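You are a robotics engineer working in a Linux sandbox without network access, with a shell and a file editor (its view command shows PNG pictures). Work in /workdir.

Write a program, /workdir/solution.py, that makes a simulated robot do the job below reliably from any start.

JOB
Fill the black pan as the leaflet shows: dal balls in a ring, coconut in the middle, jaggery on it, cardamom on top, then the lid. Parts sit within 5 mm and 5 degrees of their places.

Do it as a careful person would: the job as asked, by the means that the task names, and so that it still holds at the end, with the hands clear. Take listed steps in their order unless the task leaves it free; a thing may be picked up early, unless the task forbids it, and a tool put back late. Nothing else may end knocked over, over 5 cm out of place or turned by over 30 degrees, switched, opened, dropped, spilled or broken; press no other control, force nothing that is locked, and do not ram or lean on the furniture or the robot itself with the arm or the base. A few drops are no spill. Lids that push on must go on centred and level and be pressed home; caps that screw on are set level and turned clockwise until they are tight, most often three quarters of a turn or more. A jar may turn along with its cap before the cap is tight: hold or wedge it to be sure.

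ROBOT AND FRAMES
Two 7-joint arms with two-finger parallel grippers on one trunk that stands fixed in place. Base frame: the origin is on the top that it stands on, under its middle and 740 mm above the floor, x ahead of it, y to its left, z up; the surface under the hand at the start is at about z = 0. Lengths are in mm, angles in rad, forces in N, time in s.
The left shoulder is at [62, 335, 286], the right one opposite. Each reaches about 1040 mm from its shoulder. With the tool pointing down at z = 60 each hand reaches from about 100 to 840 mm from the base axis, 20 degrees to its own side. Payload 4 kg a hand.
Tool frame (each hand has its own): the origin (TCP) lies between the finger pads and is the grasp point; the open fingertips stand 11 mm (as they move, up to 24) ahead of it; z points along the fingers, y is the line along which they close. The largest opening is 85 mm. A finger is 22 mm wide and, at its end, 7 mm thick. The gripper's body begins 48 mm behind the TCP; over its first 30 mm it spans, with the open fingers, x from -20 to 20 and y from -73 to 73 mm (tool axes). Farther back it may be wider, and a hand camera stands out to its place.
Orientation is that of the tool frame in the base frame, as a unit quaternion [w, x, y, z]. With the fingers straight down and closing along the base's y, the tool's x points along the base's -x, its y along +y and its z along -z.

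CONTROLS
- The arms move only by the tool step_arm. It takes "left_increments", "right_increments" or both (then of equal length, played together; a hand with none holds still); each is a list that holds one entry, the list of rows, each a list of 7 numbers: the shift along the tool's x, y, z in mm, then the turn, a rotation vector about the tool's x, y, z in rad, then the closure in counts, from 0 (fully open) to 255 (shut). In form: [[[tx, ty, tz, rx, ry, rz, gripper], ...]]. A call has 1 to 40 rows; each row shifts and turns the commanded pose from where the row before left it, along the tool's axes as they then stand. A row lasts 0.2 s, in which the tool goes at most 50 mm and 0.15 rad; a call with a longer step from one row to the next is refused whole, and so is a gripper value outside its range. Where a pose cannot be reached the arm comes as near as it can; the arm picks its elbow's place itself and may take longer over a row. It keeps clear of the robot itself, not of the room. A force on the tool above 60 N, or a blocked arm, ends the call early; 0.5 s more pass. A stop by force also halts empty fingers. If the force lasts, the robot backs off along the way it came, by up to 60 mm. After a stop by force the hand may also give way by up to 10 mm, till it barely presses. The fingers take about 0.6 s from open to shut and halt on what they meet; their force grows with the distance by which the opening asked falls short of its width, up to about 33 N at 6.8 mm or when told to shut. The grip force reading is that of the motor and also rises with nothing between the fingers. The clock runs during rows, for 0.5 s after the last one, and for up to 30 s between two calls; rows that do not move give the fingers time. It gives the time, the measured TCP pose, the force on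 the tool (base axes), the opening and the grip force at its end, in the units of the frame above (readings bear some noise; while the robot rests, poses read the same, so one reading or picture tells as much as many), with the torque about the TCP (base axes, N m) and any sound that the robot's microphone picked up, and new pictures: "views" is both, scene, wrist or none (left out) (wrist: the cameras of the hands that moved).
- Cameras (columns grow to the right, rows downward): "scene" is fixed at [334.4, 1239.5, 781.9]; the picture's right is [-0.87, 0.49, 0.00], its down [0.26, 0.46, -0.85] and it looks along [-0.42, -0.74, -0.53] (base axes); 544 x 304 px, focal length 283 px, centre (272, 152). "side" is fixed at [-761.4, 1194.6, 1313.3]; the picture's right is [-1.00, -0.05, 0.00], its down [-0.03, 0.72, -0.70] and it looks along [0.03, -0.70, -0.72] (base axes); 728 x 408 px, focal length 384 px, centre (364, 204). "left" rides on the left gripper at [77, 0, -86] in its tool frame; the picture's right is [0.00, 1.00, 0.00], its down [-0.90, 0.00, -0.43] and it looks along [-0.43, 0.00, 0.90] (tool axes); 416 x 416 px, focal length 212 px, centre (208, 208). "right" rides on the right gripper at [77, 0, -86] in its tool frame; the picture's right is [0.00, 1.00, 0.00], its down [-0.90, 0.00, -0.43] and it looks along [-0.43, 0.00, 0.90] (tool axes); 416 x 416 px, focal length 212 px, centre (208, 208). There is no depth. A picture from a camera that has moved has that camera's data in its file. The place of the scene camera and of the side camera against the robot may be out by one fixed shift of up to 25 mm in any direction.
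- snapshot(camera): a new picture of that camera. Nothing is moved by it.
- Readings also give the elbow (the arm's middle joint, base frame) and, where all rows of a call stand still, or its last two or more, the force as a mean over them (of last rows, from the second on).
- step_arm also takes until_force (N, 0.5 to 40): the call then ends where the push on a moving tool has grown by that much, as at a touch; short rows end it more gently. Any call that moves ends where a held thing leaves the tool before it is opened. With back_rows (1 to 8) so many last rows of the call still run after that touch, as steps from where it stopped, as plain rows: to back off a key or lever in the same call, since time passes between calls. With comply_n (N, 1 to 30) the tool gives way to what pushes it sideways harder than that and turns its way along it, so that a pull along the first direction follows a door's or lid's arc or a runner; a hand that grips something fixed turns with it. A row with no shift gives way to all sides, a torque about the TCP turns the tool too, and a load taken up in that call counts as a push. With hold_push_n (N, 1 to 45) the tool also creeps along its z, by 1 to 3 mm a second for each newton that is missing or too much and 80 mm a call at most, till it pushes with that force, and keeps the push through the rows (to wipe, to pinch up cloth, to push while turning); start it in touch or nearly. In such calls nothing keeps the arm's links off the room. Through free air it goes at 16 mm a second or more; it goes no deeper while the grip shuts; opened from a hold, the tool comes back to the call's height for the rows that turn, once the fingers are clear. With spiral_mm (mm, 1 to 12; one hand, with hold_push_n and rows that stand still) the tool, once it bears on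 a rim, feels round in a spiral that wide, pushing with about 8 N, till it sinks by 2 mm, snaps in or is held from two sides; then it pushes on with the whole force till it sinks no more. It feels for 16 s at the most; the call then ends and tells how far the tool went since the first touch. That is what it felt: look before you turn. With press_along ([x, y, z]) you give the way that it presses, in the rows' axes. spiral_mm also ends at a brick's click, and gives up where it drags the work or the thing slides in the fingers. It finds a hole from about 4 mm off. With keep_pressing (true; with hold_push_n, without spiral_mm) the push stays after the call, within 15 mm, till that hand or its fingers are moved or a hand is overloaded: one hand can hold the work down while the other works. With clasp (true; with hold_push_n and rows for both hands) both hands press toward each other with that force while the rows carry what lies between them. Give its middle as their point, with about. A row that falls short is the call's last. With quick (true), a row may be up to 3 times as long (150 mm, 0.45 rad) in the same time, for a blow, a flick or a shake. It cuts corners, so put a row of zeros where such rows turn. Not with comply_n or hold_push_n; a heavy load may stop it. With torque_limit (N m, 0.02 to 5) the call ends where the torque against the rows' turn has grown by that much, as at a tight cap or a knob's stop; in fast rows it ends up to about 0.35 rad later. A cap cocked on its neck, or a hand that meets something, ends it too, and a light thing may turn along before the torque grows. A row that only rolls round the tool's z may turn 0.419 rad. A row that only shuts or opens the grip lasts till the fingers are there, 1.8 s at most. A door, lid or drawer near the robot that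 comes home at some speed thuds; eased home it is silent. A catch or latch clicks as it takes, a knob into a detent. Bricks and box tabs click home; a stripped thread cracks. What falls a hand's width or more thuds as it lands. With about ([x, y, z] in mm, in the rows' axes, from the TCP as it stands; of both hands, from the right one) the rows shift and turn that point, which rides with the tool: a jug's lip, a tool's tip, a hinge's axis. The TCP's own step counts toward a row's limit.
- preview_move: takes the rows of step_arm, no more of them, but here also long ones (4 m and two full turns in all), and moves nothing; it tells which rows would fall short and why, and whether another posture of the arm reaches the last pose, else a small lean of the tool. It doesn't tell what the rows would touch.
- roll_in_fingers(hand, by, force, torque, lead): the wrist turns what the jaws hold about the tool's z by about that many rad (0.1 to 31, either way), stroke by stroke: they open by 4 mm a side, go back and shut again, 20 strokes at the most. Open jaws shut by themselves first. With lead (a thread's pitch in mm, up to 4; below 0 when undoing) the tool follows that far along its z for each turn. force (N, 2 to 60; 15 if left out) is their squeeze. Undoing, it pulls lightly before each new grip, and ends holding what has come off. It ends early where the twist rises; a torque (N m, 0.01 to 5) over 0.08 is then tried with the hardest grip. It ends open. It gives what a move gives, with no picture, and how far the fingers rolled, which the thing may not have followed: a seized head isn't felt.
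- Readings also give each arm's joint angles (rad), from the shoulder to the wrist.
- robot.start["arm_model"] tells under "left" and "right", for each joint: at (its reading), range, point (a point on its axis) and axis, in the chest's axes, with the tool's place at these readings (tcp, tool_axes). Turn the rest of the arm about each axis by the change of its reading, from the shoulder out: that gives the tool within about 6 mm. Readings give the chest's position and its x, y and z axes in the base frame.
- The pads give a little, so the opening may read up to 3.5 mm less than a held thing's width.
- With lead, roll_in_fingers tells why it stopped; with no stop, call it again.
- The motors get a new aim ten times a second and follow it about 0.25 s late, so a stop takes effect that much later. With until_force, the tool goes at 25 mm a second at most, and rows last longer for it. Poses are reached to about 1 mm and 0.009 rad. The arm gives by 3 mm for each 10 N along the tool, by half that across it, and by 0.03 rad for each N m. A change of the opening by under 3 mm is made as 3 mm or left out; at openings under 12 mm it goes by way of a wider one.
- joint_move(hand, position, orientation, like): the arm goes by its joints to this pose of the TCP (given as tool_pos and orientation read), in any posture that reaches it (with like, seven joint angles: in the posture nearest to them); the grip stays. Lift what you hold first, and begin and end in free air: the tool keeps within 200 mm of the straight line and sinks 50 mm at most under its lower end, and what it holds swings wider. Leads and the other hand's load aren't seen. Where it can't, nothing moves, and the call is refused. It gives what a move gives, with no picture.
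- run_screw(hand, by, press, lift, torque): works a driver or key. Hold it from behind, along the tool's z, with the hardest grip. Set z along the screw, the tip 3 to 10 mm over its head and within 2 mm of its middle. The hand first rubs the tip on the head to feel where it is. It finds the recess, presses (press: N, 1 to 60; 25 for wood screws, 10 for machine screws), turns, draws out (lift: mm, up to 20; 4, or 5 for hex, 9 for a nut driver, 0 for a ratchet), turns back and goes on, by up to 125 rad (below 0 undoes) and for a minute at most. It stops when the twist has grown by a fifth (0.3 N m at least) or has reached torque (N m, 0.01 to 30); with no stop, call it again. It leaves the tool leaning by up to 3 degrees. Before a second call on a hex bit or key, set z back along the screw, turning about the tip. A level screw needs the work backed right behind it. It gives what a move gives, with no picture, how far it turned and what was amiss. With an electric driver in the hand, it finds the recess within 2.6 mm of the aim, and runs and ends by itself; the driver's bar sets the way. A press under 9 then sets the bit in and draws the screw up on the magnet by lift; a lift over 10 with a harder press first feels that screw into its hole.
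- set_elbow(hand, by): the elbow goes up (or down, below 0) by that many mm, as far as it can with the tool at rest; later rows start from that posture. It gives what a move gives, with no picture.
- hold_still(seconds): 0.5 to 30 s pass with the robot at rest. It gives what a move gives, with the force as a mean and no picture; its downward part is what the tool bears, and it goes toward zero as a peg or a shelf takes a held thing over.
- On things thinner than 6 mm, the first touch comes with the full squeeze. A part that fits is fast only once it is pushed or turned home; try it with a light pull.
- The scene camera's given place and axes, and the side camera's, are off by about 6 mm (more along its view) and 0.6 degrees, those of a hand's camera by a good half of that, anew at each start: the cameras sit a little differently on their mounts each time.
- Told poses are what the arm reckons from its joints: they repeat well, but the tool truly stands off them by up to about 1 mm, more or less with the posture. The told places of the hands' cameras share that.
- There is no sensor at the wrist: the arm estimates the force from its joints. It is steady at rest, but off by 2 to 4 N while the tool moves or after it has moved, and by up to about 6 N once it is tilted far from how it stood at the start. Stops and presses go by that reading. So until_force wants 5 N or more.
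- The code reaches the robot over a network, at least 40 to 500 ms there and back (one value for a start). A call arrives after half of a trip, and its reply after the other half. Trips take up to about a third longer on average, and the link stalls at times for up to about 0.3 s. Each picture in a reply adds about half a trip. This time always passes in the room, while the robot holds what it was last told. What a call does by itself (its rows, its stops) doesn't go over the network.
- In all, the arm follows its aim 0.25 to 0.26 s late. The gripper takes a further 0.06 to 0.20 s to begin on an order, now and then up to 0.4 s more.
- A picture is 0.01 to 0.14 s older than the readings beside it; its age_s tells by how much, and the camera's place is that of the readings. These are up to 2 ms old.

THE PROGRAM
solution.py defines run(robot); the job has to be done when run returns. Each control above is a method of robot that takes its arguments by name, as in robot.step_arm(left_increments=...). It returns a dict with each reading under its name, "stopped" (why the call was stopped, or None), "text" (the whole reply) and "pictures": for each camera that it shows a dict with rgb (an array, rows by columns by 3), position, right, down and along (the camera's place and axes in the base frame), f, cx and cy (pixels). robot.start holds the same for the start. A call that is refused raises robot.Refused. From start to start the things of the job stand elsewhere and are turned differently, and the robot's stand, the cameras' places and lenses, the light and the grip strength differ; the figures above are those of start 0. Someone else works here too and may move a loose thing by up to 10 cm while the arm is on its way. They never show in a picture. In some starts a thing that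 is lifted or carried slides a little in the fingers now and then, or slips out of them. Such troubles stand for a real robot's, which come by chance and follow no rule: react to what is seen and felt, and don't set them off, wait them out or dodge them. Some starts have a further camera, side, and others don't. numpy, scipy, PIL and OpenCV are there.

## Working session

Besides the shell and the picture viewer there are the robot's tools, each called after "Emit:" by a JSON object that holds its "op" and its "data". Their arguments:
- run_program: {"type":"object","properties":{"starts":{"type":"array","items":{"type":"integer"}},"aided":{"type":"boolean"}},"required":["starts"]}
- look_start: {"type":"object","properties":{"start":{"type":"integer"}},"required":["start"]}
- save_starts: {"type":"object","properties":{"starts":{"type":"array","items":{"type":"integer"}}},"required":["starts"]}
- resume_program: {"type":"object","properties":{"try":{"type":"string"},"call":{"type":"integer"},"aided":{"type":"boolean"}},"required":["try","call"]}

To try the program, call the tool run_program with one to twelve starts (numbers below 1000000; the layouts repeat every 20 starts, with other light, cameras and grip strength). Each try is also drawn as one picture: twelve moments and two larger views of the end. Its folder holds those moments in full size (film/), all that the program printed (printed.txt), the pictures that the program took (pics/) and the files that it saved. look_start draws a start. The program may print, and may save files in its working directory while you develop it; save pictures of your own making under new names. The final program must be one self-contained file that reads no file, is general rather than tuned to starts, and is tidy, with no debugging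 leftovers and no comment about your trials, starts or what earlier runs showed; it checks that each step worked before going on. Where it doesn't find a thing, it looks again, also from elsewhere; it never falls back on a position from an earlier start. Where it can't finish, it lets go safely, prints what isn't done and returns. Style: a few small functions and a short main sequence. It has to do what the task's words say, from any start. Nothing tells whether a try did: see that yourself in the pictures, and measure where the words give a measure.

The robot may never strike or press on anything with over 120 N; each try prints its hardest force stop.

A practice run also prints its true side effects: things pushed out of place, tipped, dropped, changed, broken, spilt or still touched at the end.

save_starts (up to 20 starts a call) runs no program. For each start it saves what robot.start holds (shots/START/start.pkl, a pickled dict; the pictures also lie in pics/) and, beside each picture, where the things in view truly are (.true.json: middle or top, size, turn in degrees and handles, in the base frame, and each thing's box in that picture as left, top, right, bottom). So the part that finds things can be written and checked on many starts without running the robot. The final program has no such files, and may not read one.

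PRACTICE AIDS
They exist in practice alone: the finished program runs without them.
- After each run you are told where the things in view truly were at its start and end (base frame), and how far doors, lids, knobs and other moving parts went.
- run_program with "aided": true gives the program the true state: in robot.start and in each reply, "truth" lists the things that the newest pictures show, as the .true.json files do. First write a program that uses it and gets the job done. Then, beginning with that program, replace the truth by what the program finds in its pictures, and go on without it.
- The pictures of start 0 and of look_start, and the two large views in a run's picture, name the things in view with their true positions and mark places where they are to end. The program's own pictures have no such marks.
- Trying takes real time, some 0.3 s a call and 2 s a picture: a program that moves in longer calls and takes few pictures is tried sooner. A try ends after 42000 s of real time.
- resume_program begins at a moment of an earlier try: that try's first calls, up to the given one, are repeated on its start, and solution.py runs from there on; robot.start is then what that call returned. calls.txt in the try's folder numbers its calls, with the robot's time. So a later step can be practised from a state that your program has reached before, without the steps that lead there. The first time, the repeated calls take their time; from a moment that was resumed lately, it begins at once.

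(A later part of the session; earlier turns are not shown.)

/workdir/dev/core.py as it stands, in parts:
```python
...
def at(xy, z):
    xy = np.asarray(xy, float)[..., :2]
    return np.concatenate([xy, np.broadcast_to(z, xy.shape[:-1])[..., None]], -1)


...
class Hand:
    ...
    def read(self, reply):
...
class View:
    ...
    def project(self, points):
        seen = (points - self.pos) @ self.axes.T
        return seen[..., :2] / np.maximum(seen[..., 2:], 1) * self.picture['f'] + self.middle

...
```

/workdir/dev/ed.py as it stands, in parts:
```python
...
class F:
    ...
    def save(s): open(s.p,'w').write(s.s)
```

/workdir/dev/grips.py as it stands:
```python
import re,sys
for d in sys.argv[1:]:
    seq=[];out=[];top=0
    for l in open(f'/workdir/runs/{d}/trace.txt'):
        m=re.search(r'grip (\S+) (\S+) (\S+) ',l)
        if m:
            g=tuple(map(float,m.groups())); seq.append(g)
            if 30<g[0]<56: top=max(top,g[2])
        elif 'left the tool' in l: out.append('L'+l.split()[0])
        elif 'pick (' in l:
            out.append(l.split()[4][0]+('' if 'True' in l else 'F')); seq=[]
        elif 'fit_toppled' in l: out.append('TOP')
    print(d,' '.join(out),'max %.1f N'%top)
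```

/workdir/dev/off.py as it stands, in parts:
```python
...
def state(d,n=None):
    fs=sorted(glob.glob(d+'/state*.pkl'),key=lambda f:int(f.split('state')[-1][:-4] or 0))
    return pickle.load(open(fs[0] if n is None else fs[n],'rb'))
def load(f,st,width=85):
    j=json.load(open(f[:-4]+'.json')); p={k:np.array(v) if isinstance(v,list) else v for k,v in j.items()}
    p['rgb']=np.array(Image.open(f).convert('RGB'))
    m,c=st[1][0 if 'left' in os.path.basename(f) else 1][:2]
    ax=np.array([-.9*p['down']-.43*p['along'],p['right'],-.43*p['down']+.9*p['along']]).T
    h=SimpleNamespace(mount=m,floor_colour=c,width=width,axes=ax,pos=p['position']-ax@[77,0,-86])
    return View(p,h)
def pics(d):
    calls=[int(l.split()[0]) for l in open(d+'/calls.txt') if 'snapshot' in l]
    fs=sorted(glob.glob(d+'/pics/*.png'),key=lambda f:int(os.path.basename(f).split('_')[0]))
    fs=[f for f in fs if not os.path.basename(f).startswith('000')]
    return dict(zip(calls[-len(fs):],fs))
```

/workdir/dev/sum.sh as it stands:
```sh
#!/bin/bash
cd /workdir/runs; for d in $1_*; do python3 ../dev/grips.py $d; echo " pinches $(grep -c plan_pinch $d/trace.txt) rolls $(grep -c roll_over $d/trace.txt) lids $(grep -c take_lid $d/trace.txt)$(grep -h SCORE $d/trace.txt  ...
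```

Emit:
{"op": "run_program", "data": {"starts": [102,109,110,114,116,101,103,105,107,118], "aided": true}}

```text
start 102: the program ran to its end; ended at 3361 s after 1545 calls; force stops 0; side effects: puran jaggery broken; picture: runs/049_start102/film.png
truly, at the start (base frame, mm): black puran pan middle [402.0, 63.0, 25.0], turned -91.0 degrees; dal ball middle [283.0, -160.0, 21.0], turned 90.0 degrees; dal ball middle [283.0, -235.0, 21.0], turned 140.0 degrees; dal ball middle [358.0, -160.0, 21.0], turned -170.0 degrees; dal ball middle [358.0, -235.0, 21.0], turned -120.0 degrees; dal ball middle [433.0, -160.0, 21.0], turned -70.0 degrees; dal ball middle [433.0, -235.0, 21.0], turned -20.0 degrees; coconut cake middle [423.0, -335.0, 14.0], turned 90.0 degrees; jaggery block middle [336.0, -312.0, 15.0], turned 90.0 degrees; large cardamom middle [334.0, -381.0, 8.0], turned 141.0 degrees; glass lid middle [360.0, 319.0, 34.0], turned -91.0 degrees; puran leaflet middle [640.0, -104.0, 133.0], turned -91.0 degrees; ingredient tray middle [358.0, -260.0, 9.0], turned -90.0 degrees; orange t-shirt middle [377.0, -568.0, 36.0], its own corners (two of the hem, then the upper outer ends) [[373.0, -489.0, 5.0], [381.0, -561.0, 5.0], [279.0, -617.0, 5.0], [454.0, -513.0, 5.0]], the middle of its top edge [355.0, -652.0, 9.0], 21% lying open; washing basket middle [368.0, -565.0, 40.0], turned 180.0 degrees
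truly, at the end (base frame, mm): black puran pan middle [402.0, 63.0, 25.0], turned -91.0 degrees; dal ball middle [428.0, 63.0, 22.0], turned 149.0 degrees; dal ball middle [305.0, -5.0, 22.0], turned -160.0 degrees; dal ball middle [367.0, 99.0, 22.0], turned 146.0 degrees; dal ball middle [365.0, -41.0, 22.0], turned -164.0 degrees; dal ball middle [306.0, 65.0, 22.0], turned -97.0 degrees; dal ball middle [425.0, -6.0, 22.0], turned -23.0 degrees; coconut cake middle [366.0, 29.0, 15.0], turned 80.0 degrees; jaggery block middle [399.0, -155.0, 15.0], turned -162.0 degrees; large cardamom middle [335.0, -381.0, 8.0], turned 141.0 degrees; glass lid middle [360.0, 319.0, 34.0], turned -91.0 degrees; orange t-shirt middle [377.0, -568.0, 36.0], its own corners (two of the hem, then the upper outer ends) [[373.0, -489.0, 5.0], [381.0, -561.0, 5.0], [279.0, -617.0, 5.0], [454.0, -513.0, 5.0]], the middle of its top edge [355.0, -652.0, 9.0], 21% lying open; washing basket middle [368.0, -565.0, 40.0], turned 180.0 degrees; red napkin middle [393.0, 579.0, 15.0], its own corners [[360.0, 549.0, 1.0], [303.0, 609.0, 7.0], [362.0, 640.0, 3.0], [485.0, 483.0, 1.0]], 33% lying open; ingredient tray middle [358.0, -260.0, 9.0], turned -90.0 degrees
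Not done: jaggery, cardamom, lid (the jaggery could not be brought to its place).

start 109: the program ran to its end; ended at 675 s after 380 calls; force stops 0; side effects: none; picture: runs/049_start109/film.png
truly, at the start (base frame, mm): black puran pan middle [407.0, 41.0, 25.0], turned -94.0 degrees; dal ball middle [284.0, -212.0, 21.0], turned 85.0 degrees; dal ball middle [277.0, -286.0, 21.0], turned 135.0 degrees; dal ball middle [358.0, -218.0, 21.0], turned -175.0 degrees; dal ball middle [352.0, -293.0, 21.0], turned -125.0 degrees; dal ball middle [433.0, -225.0, 21.0], turned -75.0 degrees; dal ball middle [426.0, -300.0, 21.0], turned -25.0 degrees; coconut cake middle [408.0, -398.0, 14.0], turned 85.0 degrees; jaggery block middle [323.0, -368.0, 15.0], turned 85.0 degrees; large cardamom middle [357.0, -446.0, 8.0], turned 86.0 degrees; glass lid middle [381.0, 299.0, 34.0], turned -94.0 degrees; orange t-shirt middle [378.0, -618.0, 36.0], its own corners (two of the hem, then the upper outer ends) [[373.0, -539.0, 5.0], [381.0, -611.0, 5.0], [279.0, -667.0, 5.0], [454.0, -563.0, 5.0]], the middle of its top edge [355.0, -702.0, 9.0], 21% lying open; washing basket middle [368.0, -615.0, 40.0], turned -180.0 degrees; puran leaflet middle [634.0, -141.0, 133.0], turned -94.0 degrees; ingredient tray middle [349.0, -318.0, 9.0], turned -95.0 degrees
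truly, at the end (base frame, mm): black puran pan middle [407.0, 41.0, 25.0], turned -94.0 degrees; dal ball middle [432.0, 38.0, 22.0], turned 112.0 degrees; dal ball middle [307.0, -22.0, 22.0], turned 155.0 degrees; dal ball middle [374.0, 78.0, 22.0], turned 148.0 degrees; dal ball middle [366.0, -61.0, 22.0], turned -160.0 degrees; dal ball middle [313.0, 47.0, 22.0], turned -93.0 degrees; dal ball middle [427.0, -29.0, 22.0], turned -21.0 degrees; coconut cake middle [370.0, 8.0, 15.0], turned 173.0 degrees; jaggery block middle [369.0, 9.0, 36.0], turned 140.0 degrees; glass lid middle [372.0, 8.0, 76.0], turned -94.0 degrees; orange t-shirt middle [377.0, -622.0, 36.0], its own corners (two of the hem, then the upper outer ends) [[373.0, -543.0, 5.0], [381.0, -615.0, 5.0], [279.0, -671.0, 5.0], [454.0, -567.0, 5.0]], the middle of its top edge [355.0, -706.0, 9.0], 20% lying open; washing basket middle [368.0, -619.0, 40.0], turned -180.0 degrees; red napkin middle [393.0, 529.0, 15.0], its own corners [[360.0, 500.0, 1.0], [303.0, 559.0, 7.0], [362.0, 590.0, 3.0], [485.0, 433.0, 1.0]], 33% lying open; ingredient tray middle [349.0, -318.0, 9.0], turned -95.0 degrees

start 110: the program ran to its end; ended at 871 s after 447 calls; force stops 0; side effects: none; picture: runs/049_start110/film.png
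truly, at the start (base frame, mm): black puran pan middle [411.0, 124.0, 25.0], turned -90.0 degrees; dal ball middle [283.0, -110.0, 21.0], turned 90.0 degrees; dal ball middle [283.0, -185.0, 21.0], turned 140.0 degrees; dal ball middle [358.0, -110.0, 21.0], turned -170.0 degrees; dal ball middle [358.0, -185.0, 21.0], turned -120.0 degrees; dal ball middle [433.0, -110.0, 21.0], turned -70.0 degrees; dal ball middle [433.0, -185.0, 21.0], turned -20.0 degrees; coconut cake middle [423.0, -285.0, 14.0], turned 90.0 degrees; jaggery block middle [336.0, -262.0, 15.0], turned 90.0 degrees; glass lid middle [366.0, 379.0, 34.0], turned -90.0 degrees; puran leaflet middle [651.0, -41.0, 133.0], turned -90.0 degrees; ingredient tray middle [358.0, -210.0, 9.0], turned -90.0 degrees; orange t-shirt middle [378.0, -518.0, 36.0], its own corners (two of the hem, then the upper outer ends) [[373.0, -439.0, 5.0], [381.0, -511.0, 5.0], [279.0, -567.0, 5.0], [454.0, -463.0, 5.0]], the middle of its top edge [355.0, -602.0, 9.0], 21% lying open; washing basket middle [368.0, -515.0, 40.0], turned -180.0 degrees
truly, at the end (base frame, mm): black puran pan middle [411.0, 124.0, 25.0], turned -90.0 degrees; dal ball middle [436.0, 122.0, 22.0], turned 116.0 degrees; dal ball middle [317.0, 53.0, 22.0], turned -158.0 degrees; dal ball middle [378.0, 160.0, 22.0], turned 152.0 degrees; dal ball middle [376.0, 21.0, 22.0], turned -168.0 degrees; dal ball middle [316.0, 123.0, 22.0], turned -89.0 degrees; dal ball middle [434.0, 55.0, 22.0], turned -15.0 degrees; coconut cake middle [374.0, 90.0, 15.0], turned 135.0 degrees; jaggery block middle [375.0, 88.0, 36.0], turned 129.0 degrees; glass lid middle [377.0, 89.0, 76.0], turned -89.0 degrees; orange t-shirt middle [378.0,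 -518.0, 36.0], its own corners (two of the hem, then the upper outer ends) [[373.0, -439.0, 5.0], [381.0, -511.0, 5.0], [279.0, -567.0, 5.0], [454.0, -463.0, 5.0]], the middle of its top edge [355.0, -602.0, 9.0], 21% lying open; washing basket middle [368.0, -515.0, 40.0], turned -180.0 degrees; red napkin middle [393.0, 629.0, 15.0], its own corners [[360.0, 600.0, 1.0], [303.0, 659.0, 7.0], [362.0, 690.0, 3.0], [485.0, 533.0, 1.0]], 33% lying open; ingredient tray middle [361.0, -206.0, 9.0], turned -89.0 degrees

start 114: the program ran to its end; ended at 829 s after 423 calls; force stops 0; side effects: none; picture: runs/049_start114/film.png
truly, at the start (base frame, mm): black puran pan middle [410.0, 65.0, 25.0], turned -90.0 degrees; dal ball middle [283.0, -160.0, 21.0], turned 90.0 degrees; dal ball middle [283.0, -235.0, 21.0], turned 140.0 degrees; dal ball middle [358.0, -160.0, 21.0], turned -170.0 degrees; dal ball middle [358.0, -235.0, 21.0], turned -120.0 degrees; dal ball middle [433.0, -160.0, 21.0], turned -70.0 degrees; dal ball middle [433.0, -235.0, 21.0], turned -20.0 degrees; coconut cake middle [423.0, -335.0, 14.0], turned 90.0 degrees; jaggery block middle [336.0, -312.0, 15.0], turned 90.0 degrees; glass lid middle [365.0, 320.0, 34.0], turned -90.0 degrees; orange t-shirt middle [378.0, -568.0, 36.0], its own corners (two of the hem, then the upper outer ends) [[373.0, -489.0, 5.0], [381.0, -561.0, 5.0], [279.0, -617.0, 5.0], [454.0, -513.0, 5.0]], the middle of its top edge [355.0, -652.0, 9.0], 21% lying open; puran leaflet middle [651.0, -99.0, 133.0], turned -90.0 degrees; washing basket middle [368.0, -565.0, 40.0], turned -180.0 degrees; ingredient tray middle [358.0, -260.0, 9.0], turned -90.0 degrees
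truly, at the end (base frame, mm): black puran pan middle [410.0, 65.0, 25.0], turned -90.0 degrees; dal ball middle [435.0, 63.0, 22.0], turned 109.0 degrees; dal ball middle [316.0, -5.0, 22.0], turned -172.0 degrees; dal ball middle [376.0, 99.0, 22.0], turned 144.0 degrees; dal ball middle [378.0, -39.0, 22.0], turned -155.0 degrees; dal ball middle [315.0, 64.0, 22.0], turned -97.0 degrees; dal ball middle [436.0, -3.0, 22.0], turned -34.0 degrees; coconut cake middle [376.0, 29.0, 15.0], turned 128.0 degrees; jaggery block middle [376.0, 30.0, 36.0], turned 136.0 degrees; glass lid middle [375.0, 30.0, 76.0], turned -90.0 degrees; orange t-shirt middle [378.0, -568.0, 36.0], its own corners (two of the hem, then the upper outer ends) [[373.0, -489.0, 5.0], [381.0, -561.0, 5.0], [279.0, -617.0, 5.0], [454.0, -513.0, 5.0]], the middle of its top edge [355.0, -652.0, 9.0], 21% lying open; washing basket middle [368.0, -565.0, 40.0], turned -180.0 degrees; red napkin middle [393.0, 579.0, 15.0], its own corners [[360.0, 550.0, 1.0], [303.0, 609.0, 7.0], [362.0, 640.0, 3.0], [485.0, 483.0, 1.0]], 33% lying open; ingredient tray middle [359.0, -255.0, 9.0], turned -91.0 degrees

start 116: the program ran to its end; ended at 2033 s after 1086 calls; force stops 0; side effects: none; picture: runs/049_start116/film.png
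truly, at the start (base frame, mm): black puran pan middle [338.0, 203.0, 25.0], turned -91.0 degrees; dal ball middle [233.0, -60.0, 21.0], turned 90.0 degrees; dal ball middle [233.0, -135.0, 21.0], turned 140.0 degrees; dal ball middle [308.0, -60.0, 21.0], turned -170.0 degrees; dal ball middle [308.0, -135.0, 21.0], turned -120.0 degrees; dal ball middle [383.0, -60.0, 21.0], turned -70.0 degrees; dal ball middle [383.0, -135.0, 21.0], turned -20.0 degrees; coconut cake middle [373.0, -235.0, 14.0], turned 90.0 degrees; jaggery block middle [286.0, -212.0, 15.0], turned 90.0 degrees; large cardamom middle [251.0, -321.0, 4.0], turned 73.0 degrees; glass lid middle [298.0, 459.0, 34.0], turned -91.0 degrees; puran leaflet middle [574.0, 33.0, 133.0], turned -91.0 degrees; ingredient tray middle [308.0, -160.0, 9.0], turned -90.0 degrees; orange t-shirt middle [327.0, -468.0, 36.0], its own corners (two of the hem, then the upper outer ends) [[323.0, -389.0, 5.0], [331.0, -461.0, 5.0], [229.0, -517.0, 5.0], [404.0, -413.0, 5.0]], the middle of its top edge [305.0, -552.0, 9.0], 21% lying open; washing basket middle [318.0, -465.0, 40.0], turned -180.0 degrees
truly, at the end (base frame, mm): black puran pan middle [338.0, 203.0, 25.0], turned -91.0 degrees; dal ball middle [362.0, 202.0, 22.0], turned 80.0 degrees; dal ball middle [241.0, 134.0, 22.0], turned -170.0 degrees; dal ball middle [303.0, 237.0, 22.0], turned 150.0 degrees; dal ball middle [301.0, 99.0, 22.0], turned -178.0 degrees; dal ball middle [243.0, 204.0, 22.0], turned -88.0 degrees; dal ball middle [361.0, 133.0, 22.0], turned 18.0 degrees; coconut cake middle [303.0, 170.0, 15.0], turned 136.0 degrees; jaggery block middle [301.0, 170.0, 36.0], turned 127.0 degrees; glass lid middle [302.0, 168.0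, 76.0], turned -92.0 degrees; orange t-shirt middle [327.0, -468.0, 36.0], its own corners (two of the hem, then the upper outer ends) [[323.0, -389.0, 5.0], [331.0, -461.0, 5.0], [229.0, -517.0, 5.0], [404.0, -413.0, 5.0]], the middle of its top edge [305.0, -552.0, 9.0], 21% lying open; washing basket middle [318.0, -465.0, 40.0], turned -180.0 degrees; red napkin middle [343.0, 679.0, 15.0], its own corners [[310.0, 650.0, 1.0], [253.0, 709.0, 7.0], [312.0, 740.0, 3.0], [435.0, 583.0, 1.0]], 33% lying open; ingredient tray middle [308.0, -160.0, 9.0], turned -90.0 degrees
truly, parts that move: poli box left lid wing turns from 90 (shut) to 0 (open) degrees: 0 at the start, 0 to 0 on the way, 0 at the end; poli box left side turns from 90 (shut) to 0 (open) degrees: 0 at the start, 0 to 0 on the way, 0 at the end

start 101: the program ran to its end; ended at 658 s after 354 calls; force stops 0; side effects: none; picture: runs/049_start101/film.png
truly, at the start (base frame, mm): black puran pan middle [405.0, 175.0, 25.0], turned -90.0 degrees; dal ball middle [283.0, -60.0, 21.0], turned 90.0 degrees; dal ball middle [283.0, -135.0, 21.0], turned 140.0 degrees; dal ball middle [358.0, -60.0, 21.0], turned -170.0 degrees; dal ball middle [358.0, -135.0, 21.0], turned -120.0 degrees; dal ball middle [433.0, -60.0, 21.0], turned -70.0 degrees; dal ball middle [433.0, -135.0, 21.0], turned -20.0 degrees; coconut cake middle [423.0, -235.0, 14.0], turned 90.0 degrees; jaggery block middle [336.0, -212.0, 15.0], turned 90.0 degrees; large cardamom middle [475.0, -248.0, 16.0], turned 98.0 degrees; glass lid middle [360.0, 430.0, 34.0], turned -90.0 degrees; puran leaflet middle [645.0, 11.0, 133.0], turned -90.0 degrees; ingredient tray middle [358.0, -160.0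, 9.0], turned -90.0 degrees
truly, at the end (base frame, mm): black puran pan middle [405.0, 175.0, 25.0], turned -90.0 degrees; dal ball middle [430.0, 175.0, 22.0], turned 124.0 degrees; dal ball middle [310.0, 105.0, 22.0], turned -161.0 degrees; dal ball middle [371.0, 212.0, 22.0], turned 147.0 degrees; dal ball middle [431.0, 106.0, 22.0], turned -114.0 degrees; dal ball middle [311.0, 175.0, 22.0], turned -102.0 degrees; dal ball middle [372.0, 72.0, 22.0], turned -75.0 degrees; coconut cake middle [370.0, 142.0, 15.0], turned 110.0 degrees; jaggery block middle [370.0, 142.0, 36.0], turned 125.0 degrees; glass lid middle [373.0, 140.0, 76.0], turned -90.0 degrees; orange t-shirt middle [377.0, -468.0, 36.0], its own corners (two of the hem, then the upper outer ends) [[373.0, -389.0, 5.0], [381.0, -461.0, 5.0], [279.0, -517.0, 5.0], [454.0, -413.0, 5.0]], the middle of its top edge [355.0, -552.0, 9.0], 21% lying open; washing basket middle [368.0, -465.0, 40.0], turned 180.0 degrees; red napkin middle [393.0, 679.0, 15.0], its own corners [[360.0, 649.0, 1.0], [303.0, 709.0, 7.0], [362.0, 740.0, 3.0], [485.0, 583.0, 1.0]], 33% lying open; ingredient tray middle [358.0, -162.0, 9.0], turned -90.0 degrees

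start 103: the program ran to its end; ended at 1182 s after 634 calls; force stops 0; side effects: none; picture: runs/049_start103/film.png
truly, at the start (base frame, mm): black puran pan middle [403.0, 67.0, 25.0], turned -92.0 degrees; dal ball middle [280.0, -162.0, 21.0], turned 90.0 degrees; dal ball middle [280.0, -237.0, 21.0], turned 140.0 degrees; dal ball middle [355.0, -162.0, 21.0], turned -170.0 degrees; dal ball middle [355.0, -237.0, 21.0], turned -120.0 degrees; dal ball middle [430.0, -161.0, 21.0], turned -70.0 degrees; dal ball middle [430.0, -236.0, 21.0], turned -20.0 degrees; coconut cake middle [421.0, -336.0, 14.0], turned 90.0 degrees; jaggery block middle [334.0, -314.0, 15.0], turned 90.0 degrees; large cardamom middle [318.0, -393.0, 8.0], turned -108.0 degrees; glass lid middle [366.0, 323.0, 34.0], turned -92.0 degrees; ingredient tray middle [356.0, -262.0, 9.0], turned -90.0 degrees; puran leaflet middle [637.0, -105.0, 133.0], turned -92.0 degrees; orange t-shirt middle [378.0, -568.0, 36.0], its own corners (two of the hem, then the upper outer ends) [[373.0, -489.0, 5.0], [381.0, -561.0, 5.0], [279.0, -617.0, 5.0], [454.0, -513.0, 5.0]], the middle of its top edge [355.0, -652.0, 9.0], 21% lying open; washing basket middle [368.0, -565.0, 40.0], turned -180.0 degrees
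truly, at the end (base frame, mm): black puran pan middle [403.0, 67.0, 25.0], turned -92.0 degrees; dal ball middle [369.0, 102.0, 22.0], turned -3.0 degrees; dal ball middle [364.0, -35.0, 22.0], turned 52.0 degrees; dal ball middle [308.0, 70.0, 22.0], turned -160.0 degrees; dal ball middle [425.0, -3.0, 22.0], turned -4.0 degrees; dal ball middle [429.0, 66.0, 22.0], turned -47.0 degrees; dal ball middle [306.0, 1.0, 22.0], turned 38.0 degrees; coconut cake middle [367.0, 33.0, 15.0], turned 130.0 degrees; jaggery block middle [366.0, 35.0, 36.0], turned 137.0 degrees; glass lid middle [366.0, 32.0, 76.0], turned -91.0 degrees; orange t-shirt middle [378.0, -568.0, 36.0], its own corners (two of the hem, then the upper outer ends) [[373.0, -489.0, 5.0], [381.0, -561.0, 5.0], [279.0, -617.0, 5.0], [454.0, -513.0, 5.0]], the middle of its top edge [355.0, -652.0, 9.0], 21% lying open; washing basket middle [368.0, -565.0, 40.0], turned -180.0 degrees; red napkin middle [393.0, 579.0, 15.0], its own corners [[360.0, 550.0, 1.0], [303.0, 609.0, 7.0], [362.0, 640.0, 3.0], [485.0, 483.0, 1.0]], 33% lying open; ingredient tray middle [356.0, -262.0, 9.0], turned -90.0 degrees

start 105: the program ran to its end; ended at 699 s after 400 calls; force stops 0; side effects: none; picture: runs/049_start105/film.png
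truly, at the start (base frame, mm): black puran pan middle [408.0, 79.0, 25.0], turned -91.0 degrees; dal ball middle [275.0, -176.0, 21.0], turned 94.0 degrees; dal ball middle [279.0, -251.0, 21.0], turned 144.0 degrees; dal ball middle [349.0, -172.0, 21.0], turned -166.0 degrees; dal ball middle [354.0, -246.0, 21.0], turned -116.0 degrees; dal ball middle [424.0, -167.0, 21.0], turned -66.0 degrees; dal ball middle [429.0, -242.0, 21.0], turned -16.0 degrees; coconut cake middle [425.0, -342.0, 14.0], turned 94.0 degrees; jaggery block middle [337.0, -325.0, 15.0], turned 94.0 degrees; large cardamom middle [286.0, -313.0, 8.0], turned -144.0 degrees; glass lid middle [366.0, 335.0, 34.0], turned -91.0 degrees; puran leaflet middle [646.0, -88.0, 133.0], turned -91.0 degrees; ingredient tray middle [356.0, -271.0, 9.0], turned -86.0 degrees; orange t-shirt middle [378.0, -568.0, 36.0], its own corners (two of the hem, then the upper outer ends) [[373.0, -489.0, 5.0], [381.0, -561.0, 5.0], [279.0, -617.0, 5.0], [454.0, -513.0, 5.0]], the middle of its top edge [355.0, -652.0, 9.0], 21% lying open; washing basket middle [368.0, -565.0, 40.0], turned -180.0 degrees
truly, at the end (base frame, mm): black puran pan middle [408.0, 79.0, 25.0], turned -91.0 degrees; dal ball middle [372.0, 115.0, 22.0], turned 2.0 degrees; dal ball middle [372.0, -26.0, 22.0], turned 79.0 degrees; dal ball middle [431.0, 10.0, 22.0], turned -159.0 degrees; dal ball middle [311.0, 10.0, 22.0], turned -39.0 degrees; dal ball middle [432.0, 79.0, 22.0], turned -43.0 degrees; dal ball middle [313.0, 80.0, 22.0], turned -21.0 degrees; coconut cake middle [371.0, 44.0, 15.0], turned 175.0 degrees; jaggery block middle [371.0, 45.0, 36.0], turned 143.0 degrees; glass lid middle [373.0, 42.0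, 76.0], turned -90.0 degrees; orange t-shirt middle [378.0, -568.0, 36.0], its own corners (two of the hem, then the upper outer ends) [[373.0, -489.0, 5.0], [381.0, -561.0, 5.0], [279.0, -617.0, 5.0], [454.0, -513.0, 5.0]], the middle of its top edge [355.0, -652.0, 9.0], 21% lying open; washing basket middle [368.0, -565.0, 40.0], turned -180.0 degrees; red napkin middle [393.0, 579.0, 15.0], its own corners [[360.0, 550.0, 1.0], [303.0, 609.0, 7.0], [362.0, 640.0, 3.0], [485.0, 483.0, 1.0]], 33% lying open; ingredient tray middle [354.0, -273.0, 9.0], turned -86.0 degrees

start 107: the program ran to its end; ended at 705 s after 401 calls; force stops 0; side effects: none; picture: runs/049_start107/film.png
truly, at the start (base frame, mm): black puran pan middle [403.0, 100.0, 25.0], turned -89.0 degrees; dal ball middle [283.0, -160.0, 21.0], turned 90.0 degrees; dal ball middle [283.0, -235.0, 21.0], turned 140.0 degrees; dal ball middle [358.0, -160.0, 21.0], turned -170.0 degrees; dal ball middle [358.0, -235.0, 21.0], turned -120.0 degrees; dal ball middle [433.0, -160.0, 21.0], turned -70.0 degrees; dal ball middle [433.0, -235.0, 21.0], turned -20.0 degrees; coconut cake middle [423.0, -335.0, 14.0], turned 90.0 degrees; jaggery block middle [336.0, -312.0, 15.0], turned 90.0 degrees; large cardamom middle [304.0, -389.0, 8.0], turned 127.0 degrees; glass lid middle [354.0, 355.0, 34.0], turned -89.0 degrees; ingredient tray middle [358.0, -260.0, 9.0], turned -90.0 degrees; puran leaflet middle [645.0, -61.0, 133.0], turned -89.0 degrees; orange t-shirt middle [378.0, -568.0, 36.0], its own corners (two of the hem, then the upper outer ends) [[373.0, -489.0, 5.0], [381.0, -561.0, 5.0], [279.0, -617.0, 5.0], [454.0, -513.0, 5.0]], the middle of its top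 edge [355.0, -652.0, 9.0], 21% lying open; washing basket middle [368.0, -565.0, 40.0], turned -180.0 degrees
truly, at the end (base frame, mm): black puran pan middle [403.0, 100.0, 25.0], turned -89.0 degrees; dal ball middle [427.0, 99.0, 22.0], turned 152.0 degrees; dal ball middle [427.0, 31.0, 22.0], turned 141.0 degrees; dal ball middle [307.0, 97.0, 22.0], turned -149.0 degrees; dal ball middle [370.0, -4.0, 22.0], turned -161.0 degrees; dal ball middle [367.0, 133.0, 22.0], turned -157.0 degrees; dal ball middle [309.0, 28.0, 22.0], turned 41.0 degrees; coconut cake middle [366.0, 63.0, 15.0], turned 103.0 degrees; jaggery block middle [366.0, 65.0, 36.0], turned -146.0 degrees; glass lid middle [369.0, 63.0, 76.0], turned -88.0 degrees; orange t-shirt middle [378.0, -568.0, 36.0], its own corners (two of the hem, then the upper outer ends) [[373.0, -489.0, 5.0], [381.0, -561.0, 5.0], [279.0, -617.0, 5.0], [454.0, -513.0, 5.0]], the middle of its top edge [355.0, -652.0, 9.0], 21% lying open; washing basket middle [368.0, -565.0, 40.0], turned -180.0 degrees; red napkin middle [393.0, 579.0, 15.0], its own corners [[360.0, 550.0, 1.0], [303.0, 609.0, 7.0], [362.0, 640.0, 3.0], [485.0, 483.0, 1.0]], 33% lying open; ingredient tray middle [356.0, -261.0, 9.0], turned -91.0 degrees
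truly, parts that move: poli box left back ear turns from 90 (shut) to 0 (open) degrees: 0 at the start, 0 to 0 on the way, 0 at the end; poli box left lid wing turns from 90 (shut) to 0 (open) degrees: 0 at the start, 0 to 0 on the way, 0 at the end; poli box left front ear turns from 90 (shut) to 0 (open) degrees: -0 at the start, -0 to -0 on the way, -0 at the end; poli box left side turns from 90 (shut) to 0 (open) degrees: 0 at the start, 0 to 0 on the way, 0 at the end

start 118: the program ran to its end; ended at 652 s after 382 calls; force stops 0; side effects: none; picture: runs/049_start118/film.png
truly, at the start (base frame, mm): black puran pan middle [409.0, 74.0, 25.0], turned -90.0 degrees; dal ball middle [283.0, -160.0, 21.0], turned 90.0 degrees; dal ball middle [283.0, -235.0, 21.0], turned 140.0 degrees; dal ball middle [358.0, -160.0, 21.0], turned -170.0 degrees; dal ball middle [358.0, -235.0, 21.0], turned -120.0 degrees; dal ball middle [433.0, -160.0, 21.0], turned -70.0 degrees; dal ball middle [433.0, -235.0, 21.0], turned -20.0 degrees; coconut cake middle [423.0, -335.0, 14.0], turned 90.0 degrees; jaggery block middle [336.0, -312.0, 15.0], turned 90.0 degrees; large cardamom middle [414.0, -397.0, 9.0], turned 164.0 degrees; glass lid middle [366.0, 330.0, 34.0], turned -90.0 degrees; ingredient tray middle [358.0, -260.0, 9.0], turned -90.0 degrees; puran leaflet middle [648.0, -92.0, 133.0], turned -90.0 degrees; orange t-shirt middle [378.0, -568.0, 36.0], its own corners (two of the hem, then the upper outer ends) [[373.0, -489.0, 5.0], [381.0, -561.0, 5.0], [279.0, -617.0, 5.0], [454.0, -513.0, 5.0]], the middle of its top edge [355.0, -652.0, 9.0], 21% lying open; washing basket middle [368.0, -565.0, 40.0], turned -180.0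 degrees
truly, at the end (base frame, mm): black puran pan middle [409.0, 74.0, 25.0], turned -90.0 degrees; dal ball middle [433.0, 73.0, 22.0], turned 110.0 degrees; dal ball middle [432.0, 3.0, 22.0], turned 138.0 degrees; dal ball middle [373.0, 108.0, 22.0], turned 145.0 degrees; dal ball middle [313.0, 5.0, 22.0], turned 36.0 degrees; dal ball middle [314.0, 74.0, 22.0], turned -95.0 degrees; dal ball middle [372.0, -30.0, 22.0], turned -81.0 degrees; coconut cake middle [372.0, 40.0, 15.0], turned 100.0 degrees; jaggery block middle [372.0, 40.0, 36.0], turned 136.0 degrees; glass lid middle [375.0, 37.0, 76.0], turned -90.0 degrees; orange t-shirt middle [378.0, -568.0, 36.0], its own corners (two of the hem, then the upper outer ends) [[373.0, -489.0, 5.0], [381.0, -561.0, 5.0], [279.0, -617.0, 5.0], [454.0, -513.0, 5.0]], the middle of its top edge [355.0, -652.0, 9.0], 21% lying open; washing basket middle [368.0, -565.0, 40.0], turned -180.0 degrees; red napkin middle [393.0, 579.0, 15.0], its own corners [[360.0, 550.0, 1.0], [303.0, 609.0, 7.0], [362.0, 640.0, 3.0], [485.0, 483.0, 1.0]], 33% lying open; ingredient tray middle [359.0, -260.0, 9.0], turned -90.0 degrees
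truly, parts that move: poli box lid turns from 90 (shut) to 0 (open) degrees: 0 at the start, 0 to 0 on the way, 0 at the end; poli box left lid wing turns from 90 (shut) to 0 (open) degrees: 0 at the start, 0 to 0 on the way, 0 at the end; poli box left side turns from 90 (shut) to 0 (open) degrees: 0 at the start, 0 to 0 on the way, 0 at the end
```

```bash
cd /workdir; dev/sum.sh 049; grep -v " grip " runs/049_start102/trace.txt | cut -c1-200 | sed -n 1,110p | grep -n -i -E "jaggery|T 7|toppled|tip_over|aside|STOP|short" | head -70
```

```text
049_start101 b b b b b b c j max 2.2 N
 pinches 2 rolls 0 lids 1 balls 0.6 3.2 0.9 0.6 2.2 1.3 | coc 2.0 | jag 2.0 | car 1.4 y0 | lid 3.0 y0
049_start102 b b b b b b c jF TOP L308 TOP L382 TOP TOP TOP L621 L634 L643 TOP TOP TOP TOP TOP L1036 TOP TOP TOP TOP TOP TOP TOP TOP TOP max 3.6 N
 pinches 0 rolls 0 lids 0 balls 1.6 1.5 1.5 1.1 0.7 1.1 | coc 0.6 | jag 186.5 z15 t180 | car 410.8 z8 t0 y52 | lid 290.5 z34 t0 y0
049_start103 b b b b bF b TOP L232 TOP TOP TOP TOP b c L515 j max 3.2 N
 pinches 2 rolls 0 lids 1 balls 1.3 0.3 0.3 0.2 0.8 0.5 | coc 0.3 | jag 1.9 | car 0.3 y1 | lid 1.5 y1
049_start105 b bF L99 L102 b b b b TOP L225 b c j max 2.0 N
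 pinches 2 rolls 0 lids 1 balls 1.2 2.1 0.3 1.6 1.8 1.1 | coc 1.5 | jag 1.4 | car 1.5 y0 | lid 2.7 y1
10  ELBOW OUT [ 179.2 -585.9  597.7]
049_start107 b b b b b b c jF TOP j max 2.3 N
 pinches 3 rolls 0 lids 1 balls 1.2 0.6 1.5 1.0 0.6 2.0 | coc 3.0 | jag 2.7 | car 3.6 y0 | lid 1.4 y1
049_start109 b b b b b b c j max 4.6 N
 pinches 4 rolls 0 lids 1 balls 0.8 0.8 0.6 0.7 1.4 1.1 | coc 0.6 | jag 0.8 | car 2.2 y0 | lid 2.4 y0
049_start110 b b b b b b c j max 2.2 N
 pinches 4 rolls 1 lids 1 balls 1.5 2.8 0.6 1.7 1.0 1.8 | coc 2.2 | jag 1.4 | car 2.0 y0 | lid 1.0 y1
049_start114 b b b b b b c j max 1.9 N
 pinches 3 rolls 1 lids 1 balls 1.5 1.0 0.6 0.9 3.0 2.0 | coc 1.4 | jag 1.0 | car 3.2 y0 | lid 0.0 y0
049_start116 b b b b b TOP b c j L360 b TOP b L650 bF b TOP b b TOP b max 2.6 N
 pinches 28 rolls 4 lids 1 balls 0.7 0.8 0.3 1.6 0.7 0.5 | coc 1.5 | jag 2.0 | car 0.7 y0 | lid 0.7 y-1
049_start118 b b b bF b b TOP b c j max 2.7 N
 pinches 2 rolls 0 lids 1 balls 0.9 1.0 0.6 1.3 2.0 2.3 | coc 2.2 | jag 2.2 | car 2.2 y0 | lid 2.2 y0
40:227  choose_part (R T 7) -> [ 335.8 -312.7    4.2]
41:259  pick (R T jaggery [ 335.8 -312.7    4.2] 0) -> False
43:266  choose_part (R T 7) -> [ 388.7 -264.7    4.2]
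44:284  fit_toppled (jaggery [ 388.7 -264.7] 4.20) -> <pos=[ 387.3 -261.2   14.9] tilt=0.73 towards=1.16>
46:308  STOP 5 (left hand): the held thing left the tool; the commanded pose is now
47:332   short L [ 393.1 -337.9   25.6] [ 0.2 -1.7  3. ] {'until_force': 6}
48:337  tip_over (L T [ 387.3 -261.2    6.7] 11.00 0.73) -> None
50:346  choose_part (R T 7) -> [ 400.1 -352.1    4.2]
51:364  fit_toppled (jaggery [ 400.1 -352.1] 4.20) -> <pos=[ 397.3 -351.6   12.7] tilt=1.61 towards=-2.66>
52:382  STOP 6 (right hand): the held thing left the tool; the commanded pose is no
53:407  set_aside (R T 37.05) -> [ 398.2 -153.     4.2]
56:416  choose_part (R T 7) -> [ 398.7 -156.6    4.2]
57:434  fit_toppled (jaggery [ 398.7 -156.6] 4.20) -> <pos=[ 395.4 -156.6   12. ] tilt=1.30 towards=2.89>
59:484  tip_over (L T [ 395.4 -156.6    6.7] 14.50 1.12) -> None
63:496  choose_part (R T 7) -> [ 400.9 -353.1    4.2]
64:514  fit_toppled (jaggery [ 400.9 -353.1] 4.20) -> <pos=[ 397.9 -353.    11.9] tilt=1.51 towards=3.08>
65:559  set_aside (R T 38.82) -> [ 398.2 -153.     4.2]
68:568  choose_part (R T 7) -> [ 397.9 -153.     4.2]
69:586  fit_toppled (jaggery [ 397.9 -153. ] 4.20) -> <pos=[ 394.7 -153.5   11.9] tilt=1.38 towards=2.76>
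71:621  STOP 6 (left hand): the held thing left the tool; the commanded pose is now
72:634  STOP 6 (left hand): the held thing left the tool; the commanded pose is now
73:643  STOP 6 (left hand): the held thing left the tool; the commanded pose is now
74:662  tip_over (L T [ 394.7 -153.5    6.7] 15.92 1.12) -> None
78:692   fit_toppled (jaggery [ 392. -348.] 4.20) -> <pos=[ 400.1 -359.1    9. ] tilt=1.41 towards=-2.50>
79:735   set_aside (R T 42.50) -> [ 398.  -153.1    4.2]
80:735  choose_part (R T 7) -> None
83:762   fit_toppled (jaggery [ 388. -160.] 4.20) -> <pos=[ 399.1 -154.2    8.7] tilt=1.45 towards=1.19>
85:814   tip_over (L T [ 399.1 -154.2    6.7] 17.14 1.12) -> None
87:819  choose_part (R T 7) -> None
90:844   fit_toppled (jaggery [ 382. -334.] 4.20) -> <pos=[ 387.4 -332.2   12.4] tilt=1.61 towards=2.18>
91:889   set_aside (R T 37.36) -> [ 398.2 -153.3    4.2]
92:889  choose_part (R T 7) -> None
95:916   fit_toppled (jaggery [ 392. -158.] 4.20) -> <pos=[ 398.1 -156.2   12.3] tilt=1.52 towards=1.49>
99:969   tip_over (L T [ 398.1 -156.2    6.7] 18.19 1.12) -> None
101:974  choose_part (R T 7) -> None
104:1000   fit_toppled (jaggery [ 382. -328.] 4.20) -> <pos=[ 388.2 -331.3    9.4] tilt=1.70 towards=2.27>
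105:1036   STOP 6 (right hand): the held thing left the tool; the commanded pose is no
106:1056   set_aside (R T 39.34) -> [ 398.3 -153.2    4.2]
107:1056  choose_part (R T 7) -> None
110:1083   fit_toppled (jaggery [ 388. -156.] 4.20) -> <pos=[ 396.8 -157.3   11.9] tilt=1.61 towards=0.01>
```

```bash
cd /workdir; awk '$1>=215 && $1<=420' runs/049_start102/trace.txt | cut -c1-170 | head -150; cat dev/off.py; ls runs/049_start102 | head -20; ls runs/049_start102/pics | sed -n 1,8p
```

```text
218   grip 60 59.60 0.00 [365.7  28.7  29.4] -56 j3 -0.24
219  put (R T 6 [ 422.9 -335.     4.2]) -> None
222     pan [365.6  28.8] 44.26 off [ 2.   0.5  0.3  1.4  1.7  0.2  0.7 99. ] 
223   elbow r -0.40 -0.14
227  choose_part (R T 7) -> [ 335.8 -312.7    4.2]
233   grip 39.80 39.60 0.00 [ 336.  -313.    29.8] -61 j3 0.03
234   grip 49.80 49.70 0.10 [ 336.  -313.    29.8] -61 j3 0.03
235   grip 39.47 39.60 0.10 [ 336.  -313.    29.8] -61 j3 0.02
236   grip 49.47 49.70 0.10 [ 335.9 -313.    29.7] -62 j3 0.02
237   grip 39.13 38.90 0.10 [ 335.9 -313.    29.7] -61 j3 0.02
238   grip 49.13 48.80 0.00 [ 335.9 -313.    29.7] -61 j3 0.02
239   grip 38.80 38.90 0.00 [ 335.9 -313.    29.6] -61 j3 0.02
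240   grip 48.80 48.80 0.10 [ 335.9 -313.1   29.6] -61 j3 0.02
241   grip 38.47 38.90 0.00 [ 335.8 -313.1   29.6] -61 j3 0.02
242   grip 48.47 48.80 0.00 [ 335.8 -313.1   29.5] -61 j3 0.02
243   grip 38.13 37.50 0.00 [ 335.8 -313.1   29.5] -61 j3 0.02
244   grip 48.13 47.60 0.10 [ 336.4 -312.3   29.6] -61 j3 0.02
245   grip 37.80 37.50 0.10 [ 336.4 -312.3   29.6] -61 j3 0.02
246   grip 47.80 47.60 0.00 [ 336.3 -312.3   29.5] -61 j3 0.02
247   grip 37.47 37.50 0.10 [ 336.3 -312.3   29.5] -61 j3 0.02
248   grip 47.47 47.60 0.10 [ 336.3 -312.4   29.5] -61 j3 0.02
249   grip 37.13 36.80 0.10 [ 336.7 -313.1   29.8] -61 j3 0.02
250   grip 47.13 46.70 0.00 [ 336.6 -313.    29.7] -61 j3 0.03
251   grip 36.80 36.80 0.10 [ 336.6 -313.    29.7] -61 j3 0.03
252   grip 46.80 46.70 0.00 [ 336.6 -313.    29.7] -61 j3 0.03
253   grip 36.47 36.80 0.10 [ 336.6 -313.    29.6] -61 j3 0.03
254   grip 46.47 46.70 0.10 [ 336.6 -313.    29.6] -61 j3 0.03
255   grip 36.13 35.60 0.20 [ 336.6 -313.    29.6] -61 j3 0.03
259   grip 56 55.70 0.10 [ 336.7 -312.9   92.5] -61 j3 0.07
259  pick (R T jaggery [ 335.8 -312.7    4.2] 0) -> False
262     pan [365.6  29. ] 44.25 off [ 2.   0.4  0.2  1.4  1.7  0.1  0.7 99. ] 
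266  choose_part (R T 7) -> [ 388.7 -264.7    4.2]
284  fit_toppled (jaggery [ 388.7 -264.7] 4.20) -> <pos=[ 387.3 -261.2   14.9] tilt=0.73 towards=1.16>
290  elbow l -0.46 -0.30
294  grip 42.00 42.30 0.00 [ 388.5 -261.6   30. ] 244 j3 -0.27
295  grip 52.00 52.40 0.00 [ 388.5 -261.6   30. ] 244 j3 -0.27
296  grip 41.50 41.20 0.10 [ 388.4 -261.6   30. ] 244 j3 -0.27
297  grip 51.50 51.30 0.00 [ 388.4 -261.6   30. ] 244 j3 -0.27
298  grip 41.00 41.20 0.10 [ 388.4 -261.6   30.1] 244 j3 -0.27
299  grip 51.00 51.30 0.00 [ 388.5 -261.6   30.1] 244 j3 -0.27
300  grip 40.50 40.50 0.00 [ 388.5 -261.6   30. ] 244 j3 -0.27
301  grip 50.50 50.40 0.10 [ 388.5 -261.6   30.1] 244 j3 -0.27
302  grip 40.00 40.50 0.10 [ 388.5 -261.6   30.1] 244 j3 -0.27
303  grip 50.00 49.20 0.10 [ 388.4 -261.6   30. ] 244 j3 -0.27
304  grip 39.50 39.60 0.50 [ 388.4 -261.6   30. ] 244 j3 -0.27
305  grip 49.50 49.70 0.10 [ 388.4 -261.6   30. ] 244 j3 -0.27
306  grip 39.00 40.00 1.30 [ 388.4 -261.6   30. ] 244 j3 -0.27
307  grip 49.00 48.80 0.10 [ 388.4 -261.6   30. ] 244 j3 -0.27
308  STOP 5 (left hand): the held thing left the tool; the commanded pose is now
309  grip 38.50 38.40 0.00 [ 388.5 -261.7   30.4] 244 j3 -0.27
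310  grip 48.50 48.30 0.00 [ 388.5 -261.7   30.4] 244 j3 -0.27
311  grip 38.00 38.40 0.10 [ 388.5 -261.7   30.4] 244 j3 -0.27
312  grip 48.00 47.10 0.10 [ 388.5 -261.7   30.4] 244 j3 -0.27
313  grip 37.50 37.30 0.00 [ 388.5 -261.7   30.4] 244 j3 -0.27
314  grip 47.50 47.10 0.10 [ 388.5 -261.7   30.4] 244 j3 -0.27
315  grip 37.00 37.30 0.00 [ 388.5 -261.7   30.4] 244 j3 -0.27
316  grip 47.00 47.10 0.20 [ 388.5 -261.7   30.4] 244 j3 -0.27
317  grip 36.50 36.30 0.00 [ 388.5 -261.7   30.4] 244 j3 -0.27
318  grip 46.50 46.50 0.00 [ 388.5 -261.7   30.4] 244 j3 -0.27
319  grip 36.00 36.30 0.00 [ 388.5 -261.7   30.4] 244 j3 -0.27
320  grip 46.00 46.50 0.00 [ 388.5 -261.7   30.4] 244 j3 -0.27
321  grip 35.50 35.60 1.20 [ 388.5 -261.7   30.4] 244 j3 -0.27
322  grip 45.50 45.50 0.10 [ 388.5 -261.7   30.4] 244 j3 -0.27
323  grip 35.00 35.60 2.60 [ 388.5 -261.7   30.5] 244 j3 -0.27
332   short L [ 393.1 -337.9   25.6] [ 0.2 -1.7  3. ] {'until_force': 6}
333   grip 44.20 43.90 0.10 [ 393.3 -339.6   28.6] 117 j3 0.00
337  tip_over (L T [ 387.3 -261.2    6.7] 11.00 0.73) -> None
342     pan [365.6  28.5] 44.29 off [ 2.   0.5  0.3  1.3  1.6  0.1  0.7 99. ] 
346  choose_part (R T 7) -> [ 400.1 -352.1    4.2]
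364  fit_toppled (jaggery [ 400.1 -352.1] 4.20) -> <pos=[ 397.3 -351.6   12.7] tilt=1.61 towards=-2.66>
368  grip 42.00 41.60 0.00 [ 397.3 -351.6   29. ] -329 j3 0.06
369  grip 52.00 51.50 0.10 [ 397.3 -351.6   28.9] -329 j3 0.06
370  grip 41.50 41.60 0.00 [ 397.3 -351.6   28.9] -329 j3 0.06
371  grip 51.50 51.50 0.10 [ 397.3 -351.7   28.9] -329 j3 0.06
372  grip 41.00 40.70 0.10 [ 397.3 -351.7   28.8] -329 j3 0.06
373  grip 51.00 50.80 0.00 [ 397.3 -351.7   28.8] -329 j3 0.06
374  grip 40.50 40.70 0.00 [ 397.3 -351.7   28.8] -329 j3 0.06
375  grip 50.50 50.80 0.10 [ 397.3 -351.7   28.8] -329 j3 0.06
376  grip 40.00 40.00 0.90 [ 397.3 -351.7   28.8] -329 j3 0.06
377  grip 50.00 49.90 0.10 [ 397.3 -351.6   28.8] -329 j3 0.06
378  grip 39.50 39.60 2.10 [ 397.3 -351.7   28.8] -329 j3 0.06
379  grip 49.50 49.70 0.00 [ 397.3 -351.7   28.8] -329 j3 0.06
380  grip 39.00 40.00 1.10 [ 397.3 -351.7   28.8] -329 j3 0.06
381  grip 49.00 48.80 0.00 [ 397.3 -351.7   28.8] -329 j3 0.06
382  STOP 6 (right hand): the held thing left the tool; the commanded pose is no
383  grip 38.50 38.90 0.10 [ 397.2 -351.6   29. ] -329 j3 0.06
384  grip 48.50 48.80 0.00 [ 397.2 -351.6   28.9] -329 j3 0.06
385  grip 38.00 38.00 0.10 [ 397.2 -351.6   28.9] -329 j3 0.06
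386  grip 48.00 48.10 0.00 [ 397.2 -351.6   28.9] -329 j3 0.06
387  grip 37.50 38.00 0.10 [ 397.2 -351.6   28.9] -329 j3 0.06
388  grip 47.50 48.10 0.00 [ 397.2 -351.7   28.8] -329 j3 0.06
389  grip 37.00 37.30 0.50 [ 397.2 -351.7   28.8] -329 j3 0.06
390  grip 47.00 46.70 0.20 [ 397.2 -351.6   28.8] -329 j3 0.06
391  grip 36.50 36.30 1.90 [ 397.2 -351.6   28.9] -329 j3 0.06
392  grip 46.50 46.50 0.00 [ 397.2 -351.6   28.8] -329 j3 0.06
393  grip 36.00 36.80 0.80 [ 397.2 -351.6   28.8] -329 j3 0.06
394  grip 46.00 46.50 0.10 [ 397.2 -351.7   28.8] -329 j3 0.06
395  grip 35.50 36.30 2.50 [ 397.2 -351.6   28.9] -329 j3 0.06
397  grip 45.50 44.90 0.10 [ 397.2 -351.6   28.8] -329 j3 0.06
398  grip 35.00 36.10 3.00 [ 397.1 -351.6   28.9] -329 j3 0.06
406   grip 44.10 43.70 0.10 [ 397.7 -154.2   41.3] -92 j3 -0.15
407  set_aside (R T 37.05) -> [ 398.2 -153.     4.2]
410   elbow r -0.44 -0.22
412     pan [365.3  28.9] 44.25 off [ 2.   0.4  0.3  1.2  1.6  0.2  0.7 99. ] 
416  choose_part (R T 7) -> [ 398.7 -156.6    4.2]
import sys,glob,json,pickle,os,numpy as np
from PIL import Image
exec(open('/workdir/dev/core.py').read()+open('/workdir/dev/podpart.py').read()+open('/workdir/dev/lidpart.py').read())
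np.set_printoptions(precision=1,suppress=True,linewidth=200)
def state(d,n=None):
    fs=sorted(glob.glob(d+'/state*.pkl'),key=lambda f:int(f.split('state')[-1][:-4] or 0))
    return pickle.load(open(fs[0] if n is None else fs[n],'rb'))
def load(f,st,width=85):
    j=json.load(open(f[:-4]+'.json')); p={k:np.array(v) if isinstance(v,list) else v for k,v in j.items()}
    p['rgb']=np.array(Image.open(f).convert('RGB'))
    m,c=st[1][0 if 'left' in os.path.basename(f) else 1][:2]
    ax=np.array([-.9*p['down']-.43*p['along'],p['right'],-.43*p['down']+.9*p['along']]).T
    h=SimpleNamespace(mount=m,floor_colour=c,width=width,axes=ax,pos=p['position']-ax@[77,0,-86])
    return View(p,h)
def pics(d):
    calls=[int(l.split()[0]) for l in open(d+'/calls.txt') if 'snapshot' in l]
    fs=sorted(glob.glob(d+'/pics/*.png'),key=lambda f:int(os.path.basename(f).split('_')[0]))
    fs=[f for f in fs if not os.path.basename(f).startswith('000')]
    return dict(zip(calls[-len(fs):],fs))
calls.txt
film
film.png
pics
printed.txt
solution.py
state1061.pkl
state108.pkl
state1160.pkl
state1242.pkl
state1268.pkl
state131.pkl
state1355.pkl
state1381.pkl
state1408.pkl
state1435.pkl
state1462.pkl
state153.pkl
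state1543.pkl
state177.pkl
000_left.json
000_left.png
000_right.json
000_right.png
000_scene.json
000_scene.png
000_side.json
000_side.png
```

```bash
cd /workdir; cat > /tmp/j1.py <<'E'
exec(open('/workdir/dev/off.py').read())
d='runs/049_start102'; st=state(d,3); P=pics(d)
ends=[(284,(387.3,-261.2)),(364,(397.3,-351.6)),(434,(395.4,-156.6)),(514,(398,-353)),(692,(400,-359)),(762,(399,-154))]
rows=[]
for e,xy in ends:
    ks=[k for k in P if k<=e][-4:]
    row=[]
    for k in ks:
        v=load(P[k],st); c=v.project(at(xy,15)).astype(int)
        im=np.pad(v.picture['rgb'],((60,60),(60,60),(0,0)))[c[1]+20:c[1]+100,c[0]+20:c[0]+100]
        m=np.pad(v.maps['jaggery'],60)[c[1]+20:c[1]+100,c[0]+20:c[0]+100]
        row+= [cv2.resize(im,None,fx=2,fy=2,interpolation=cv2.INTER_CUBIC), cv2.resize(np.dstack([m*255]*3).astype(np.uint8),None,fx=2,fy=2)]
    rows.append(np.hstack(row))
Image.fromarray(np.vstack(rows)).save('/tmp/j1.png')
E
python3 /tmp/j1.py
```

```text
(no output)
```

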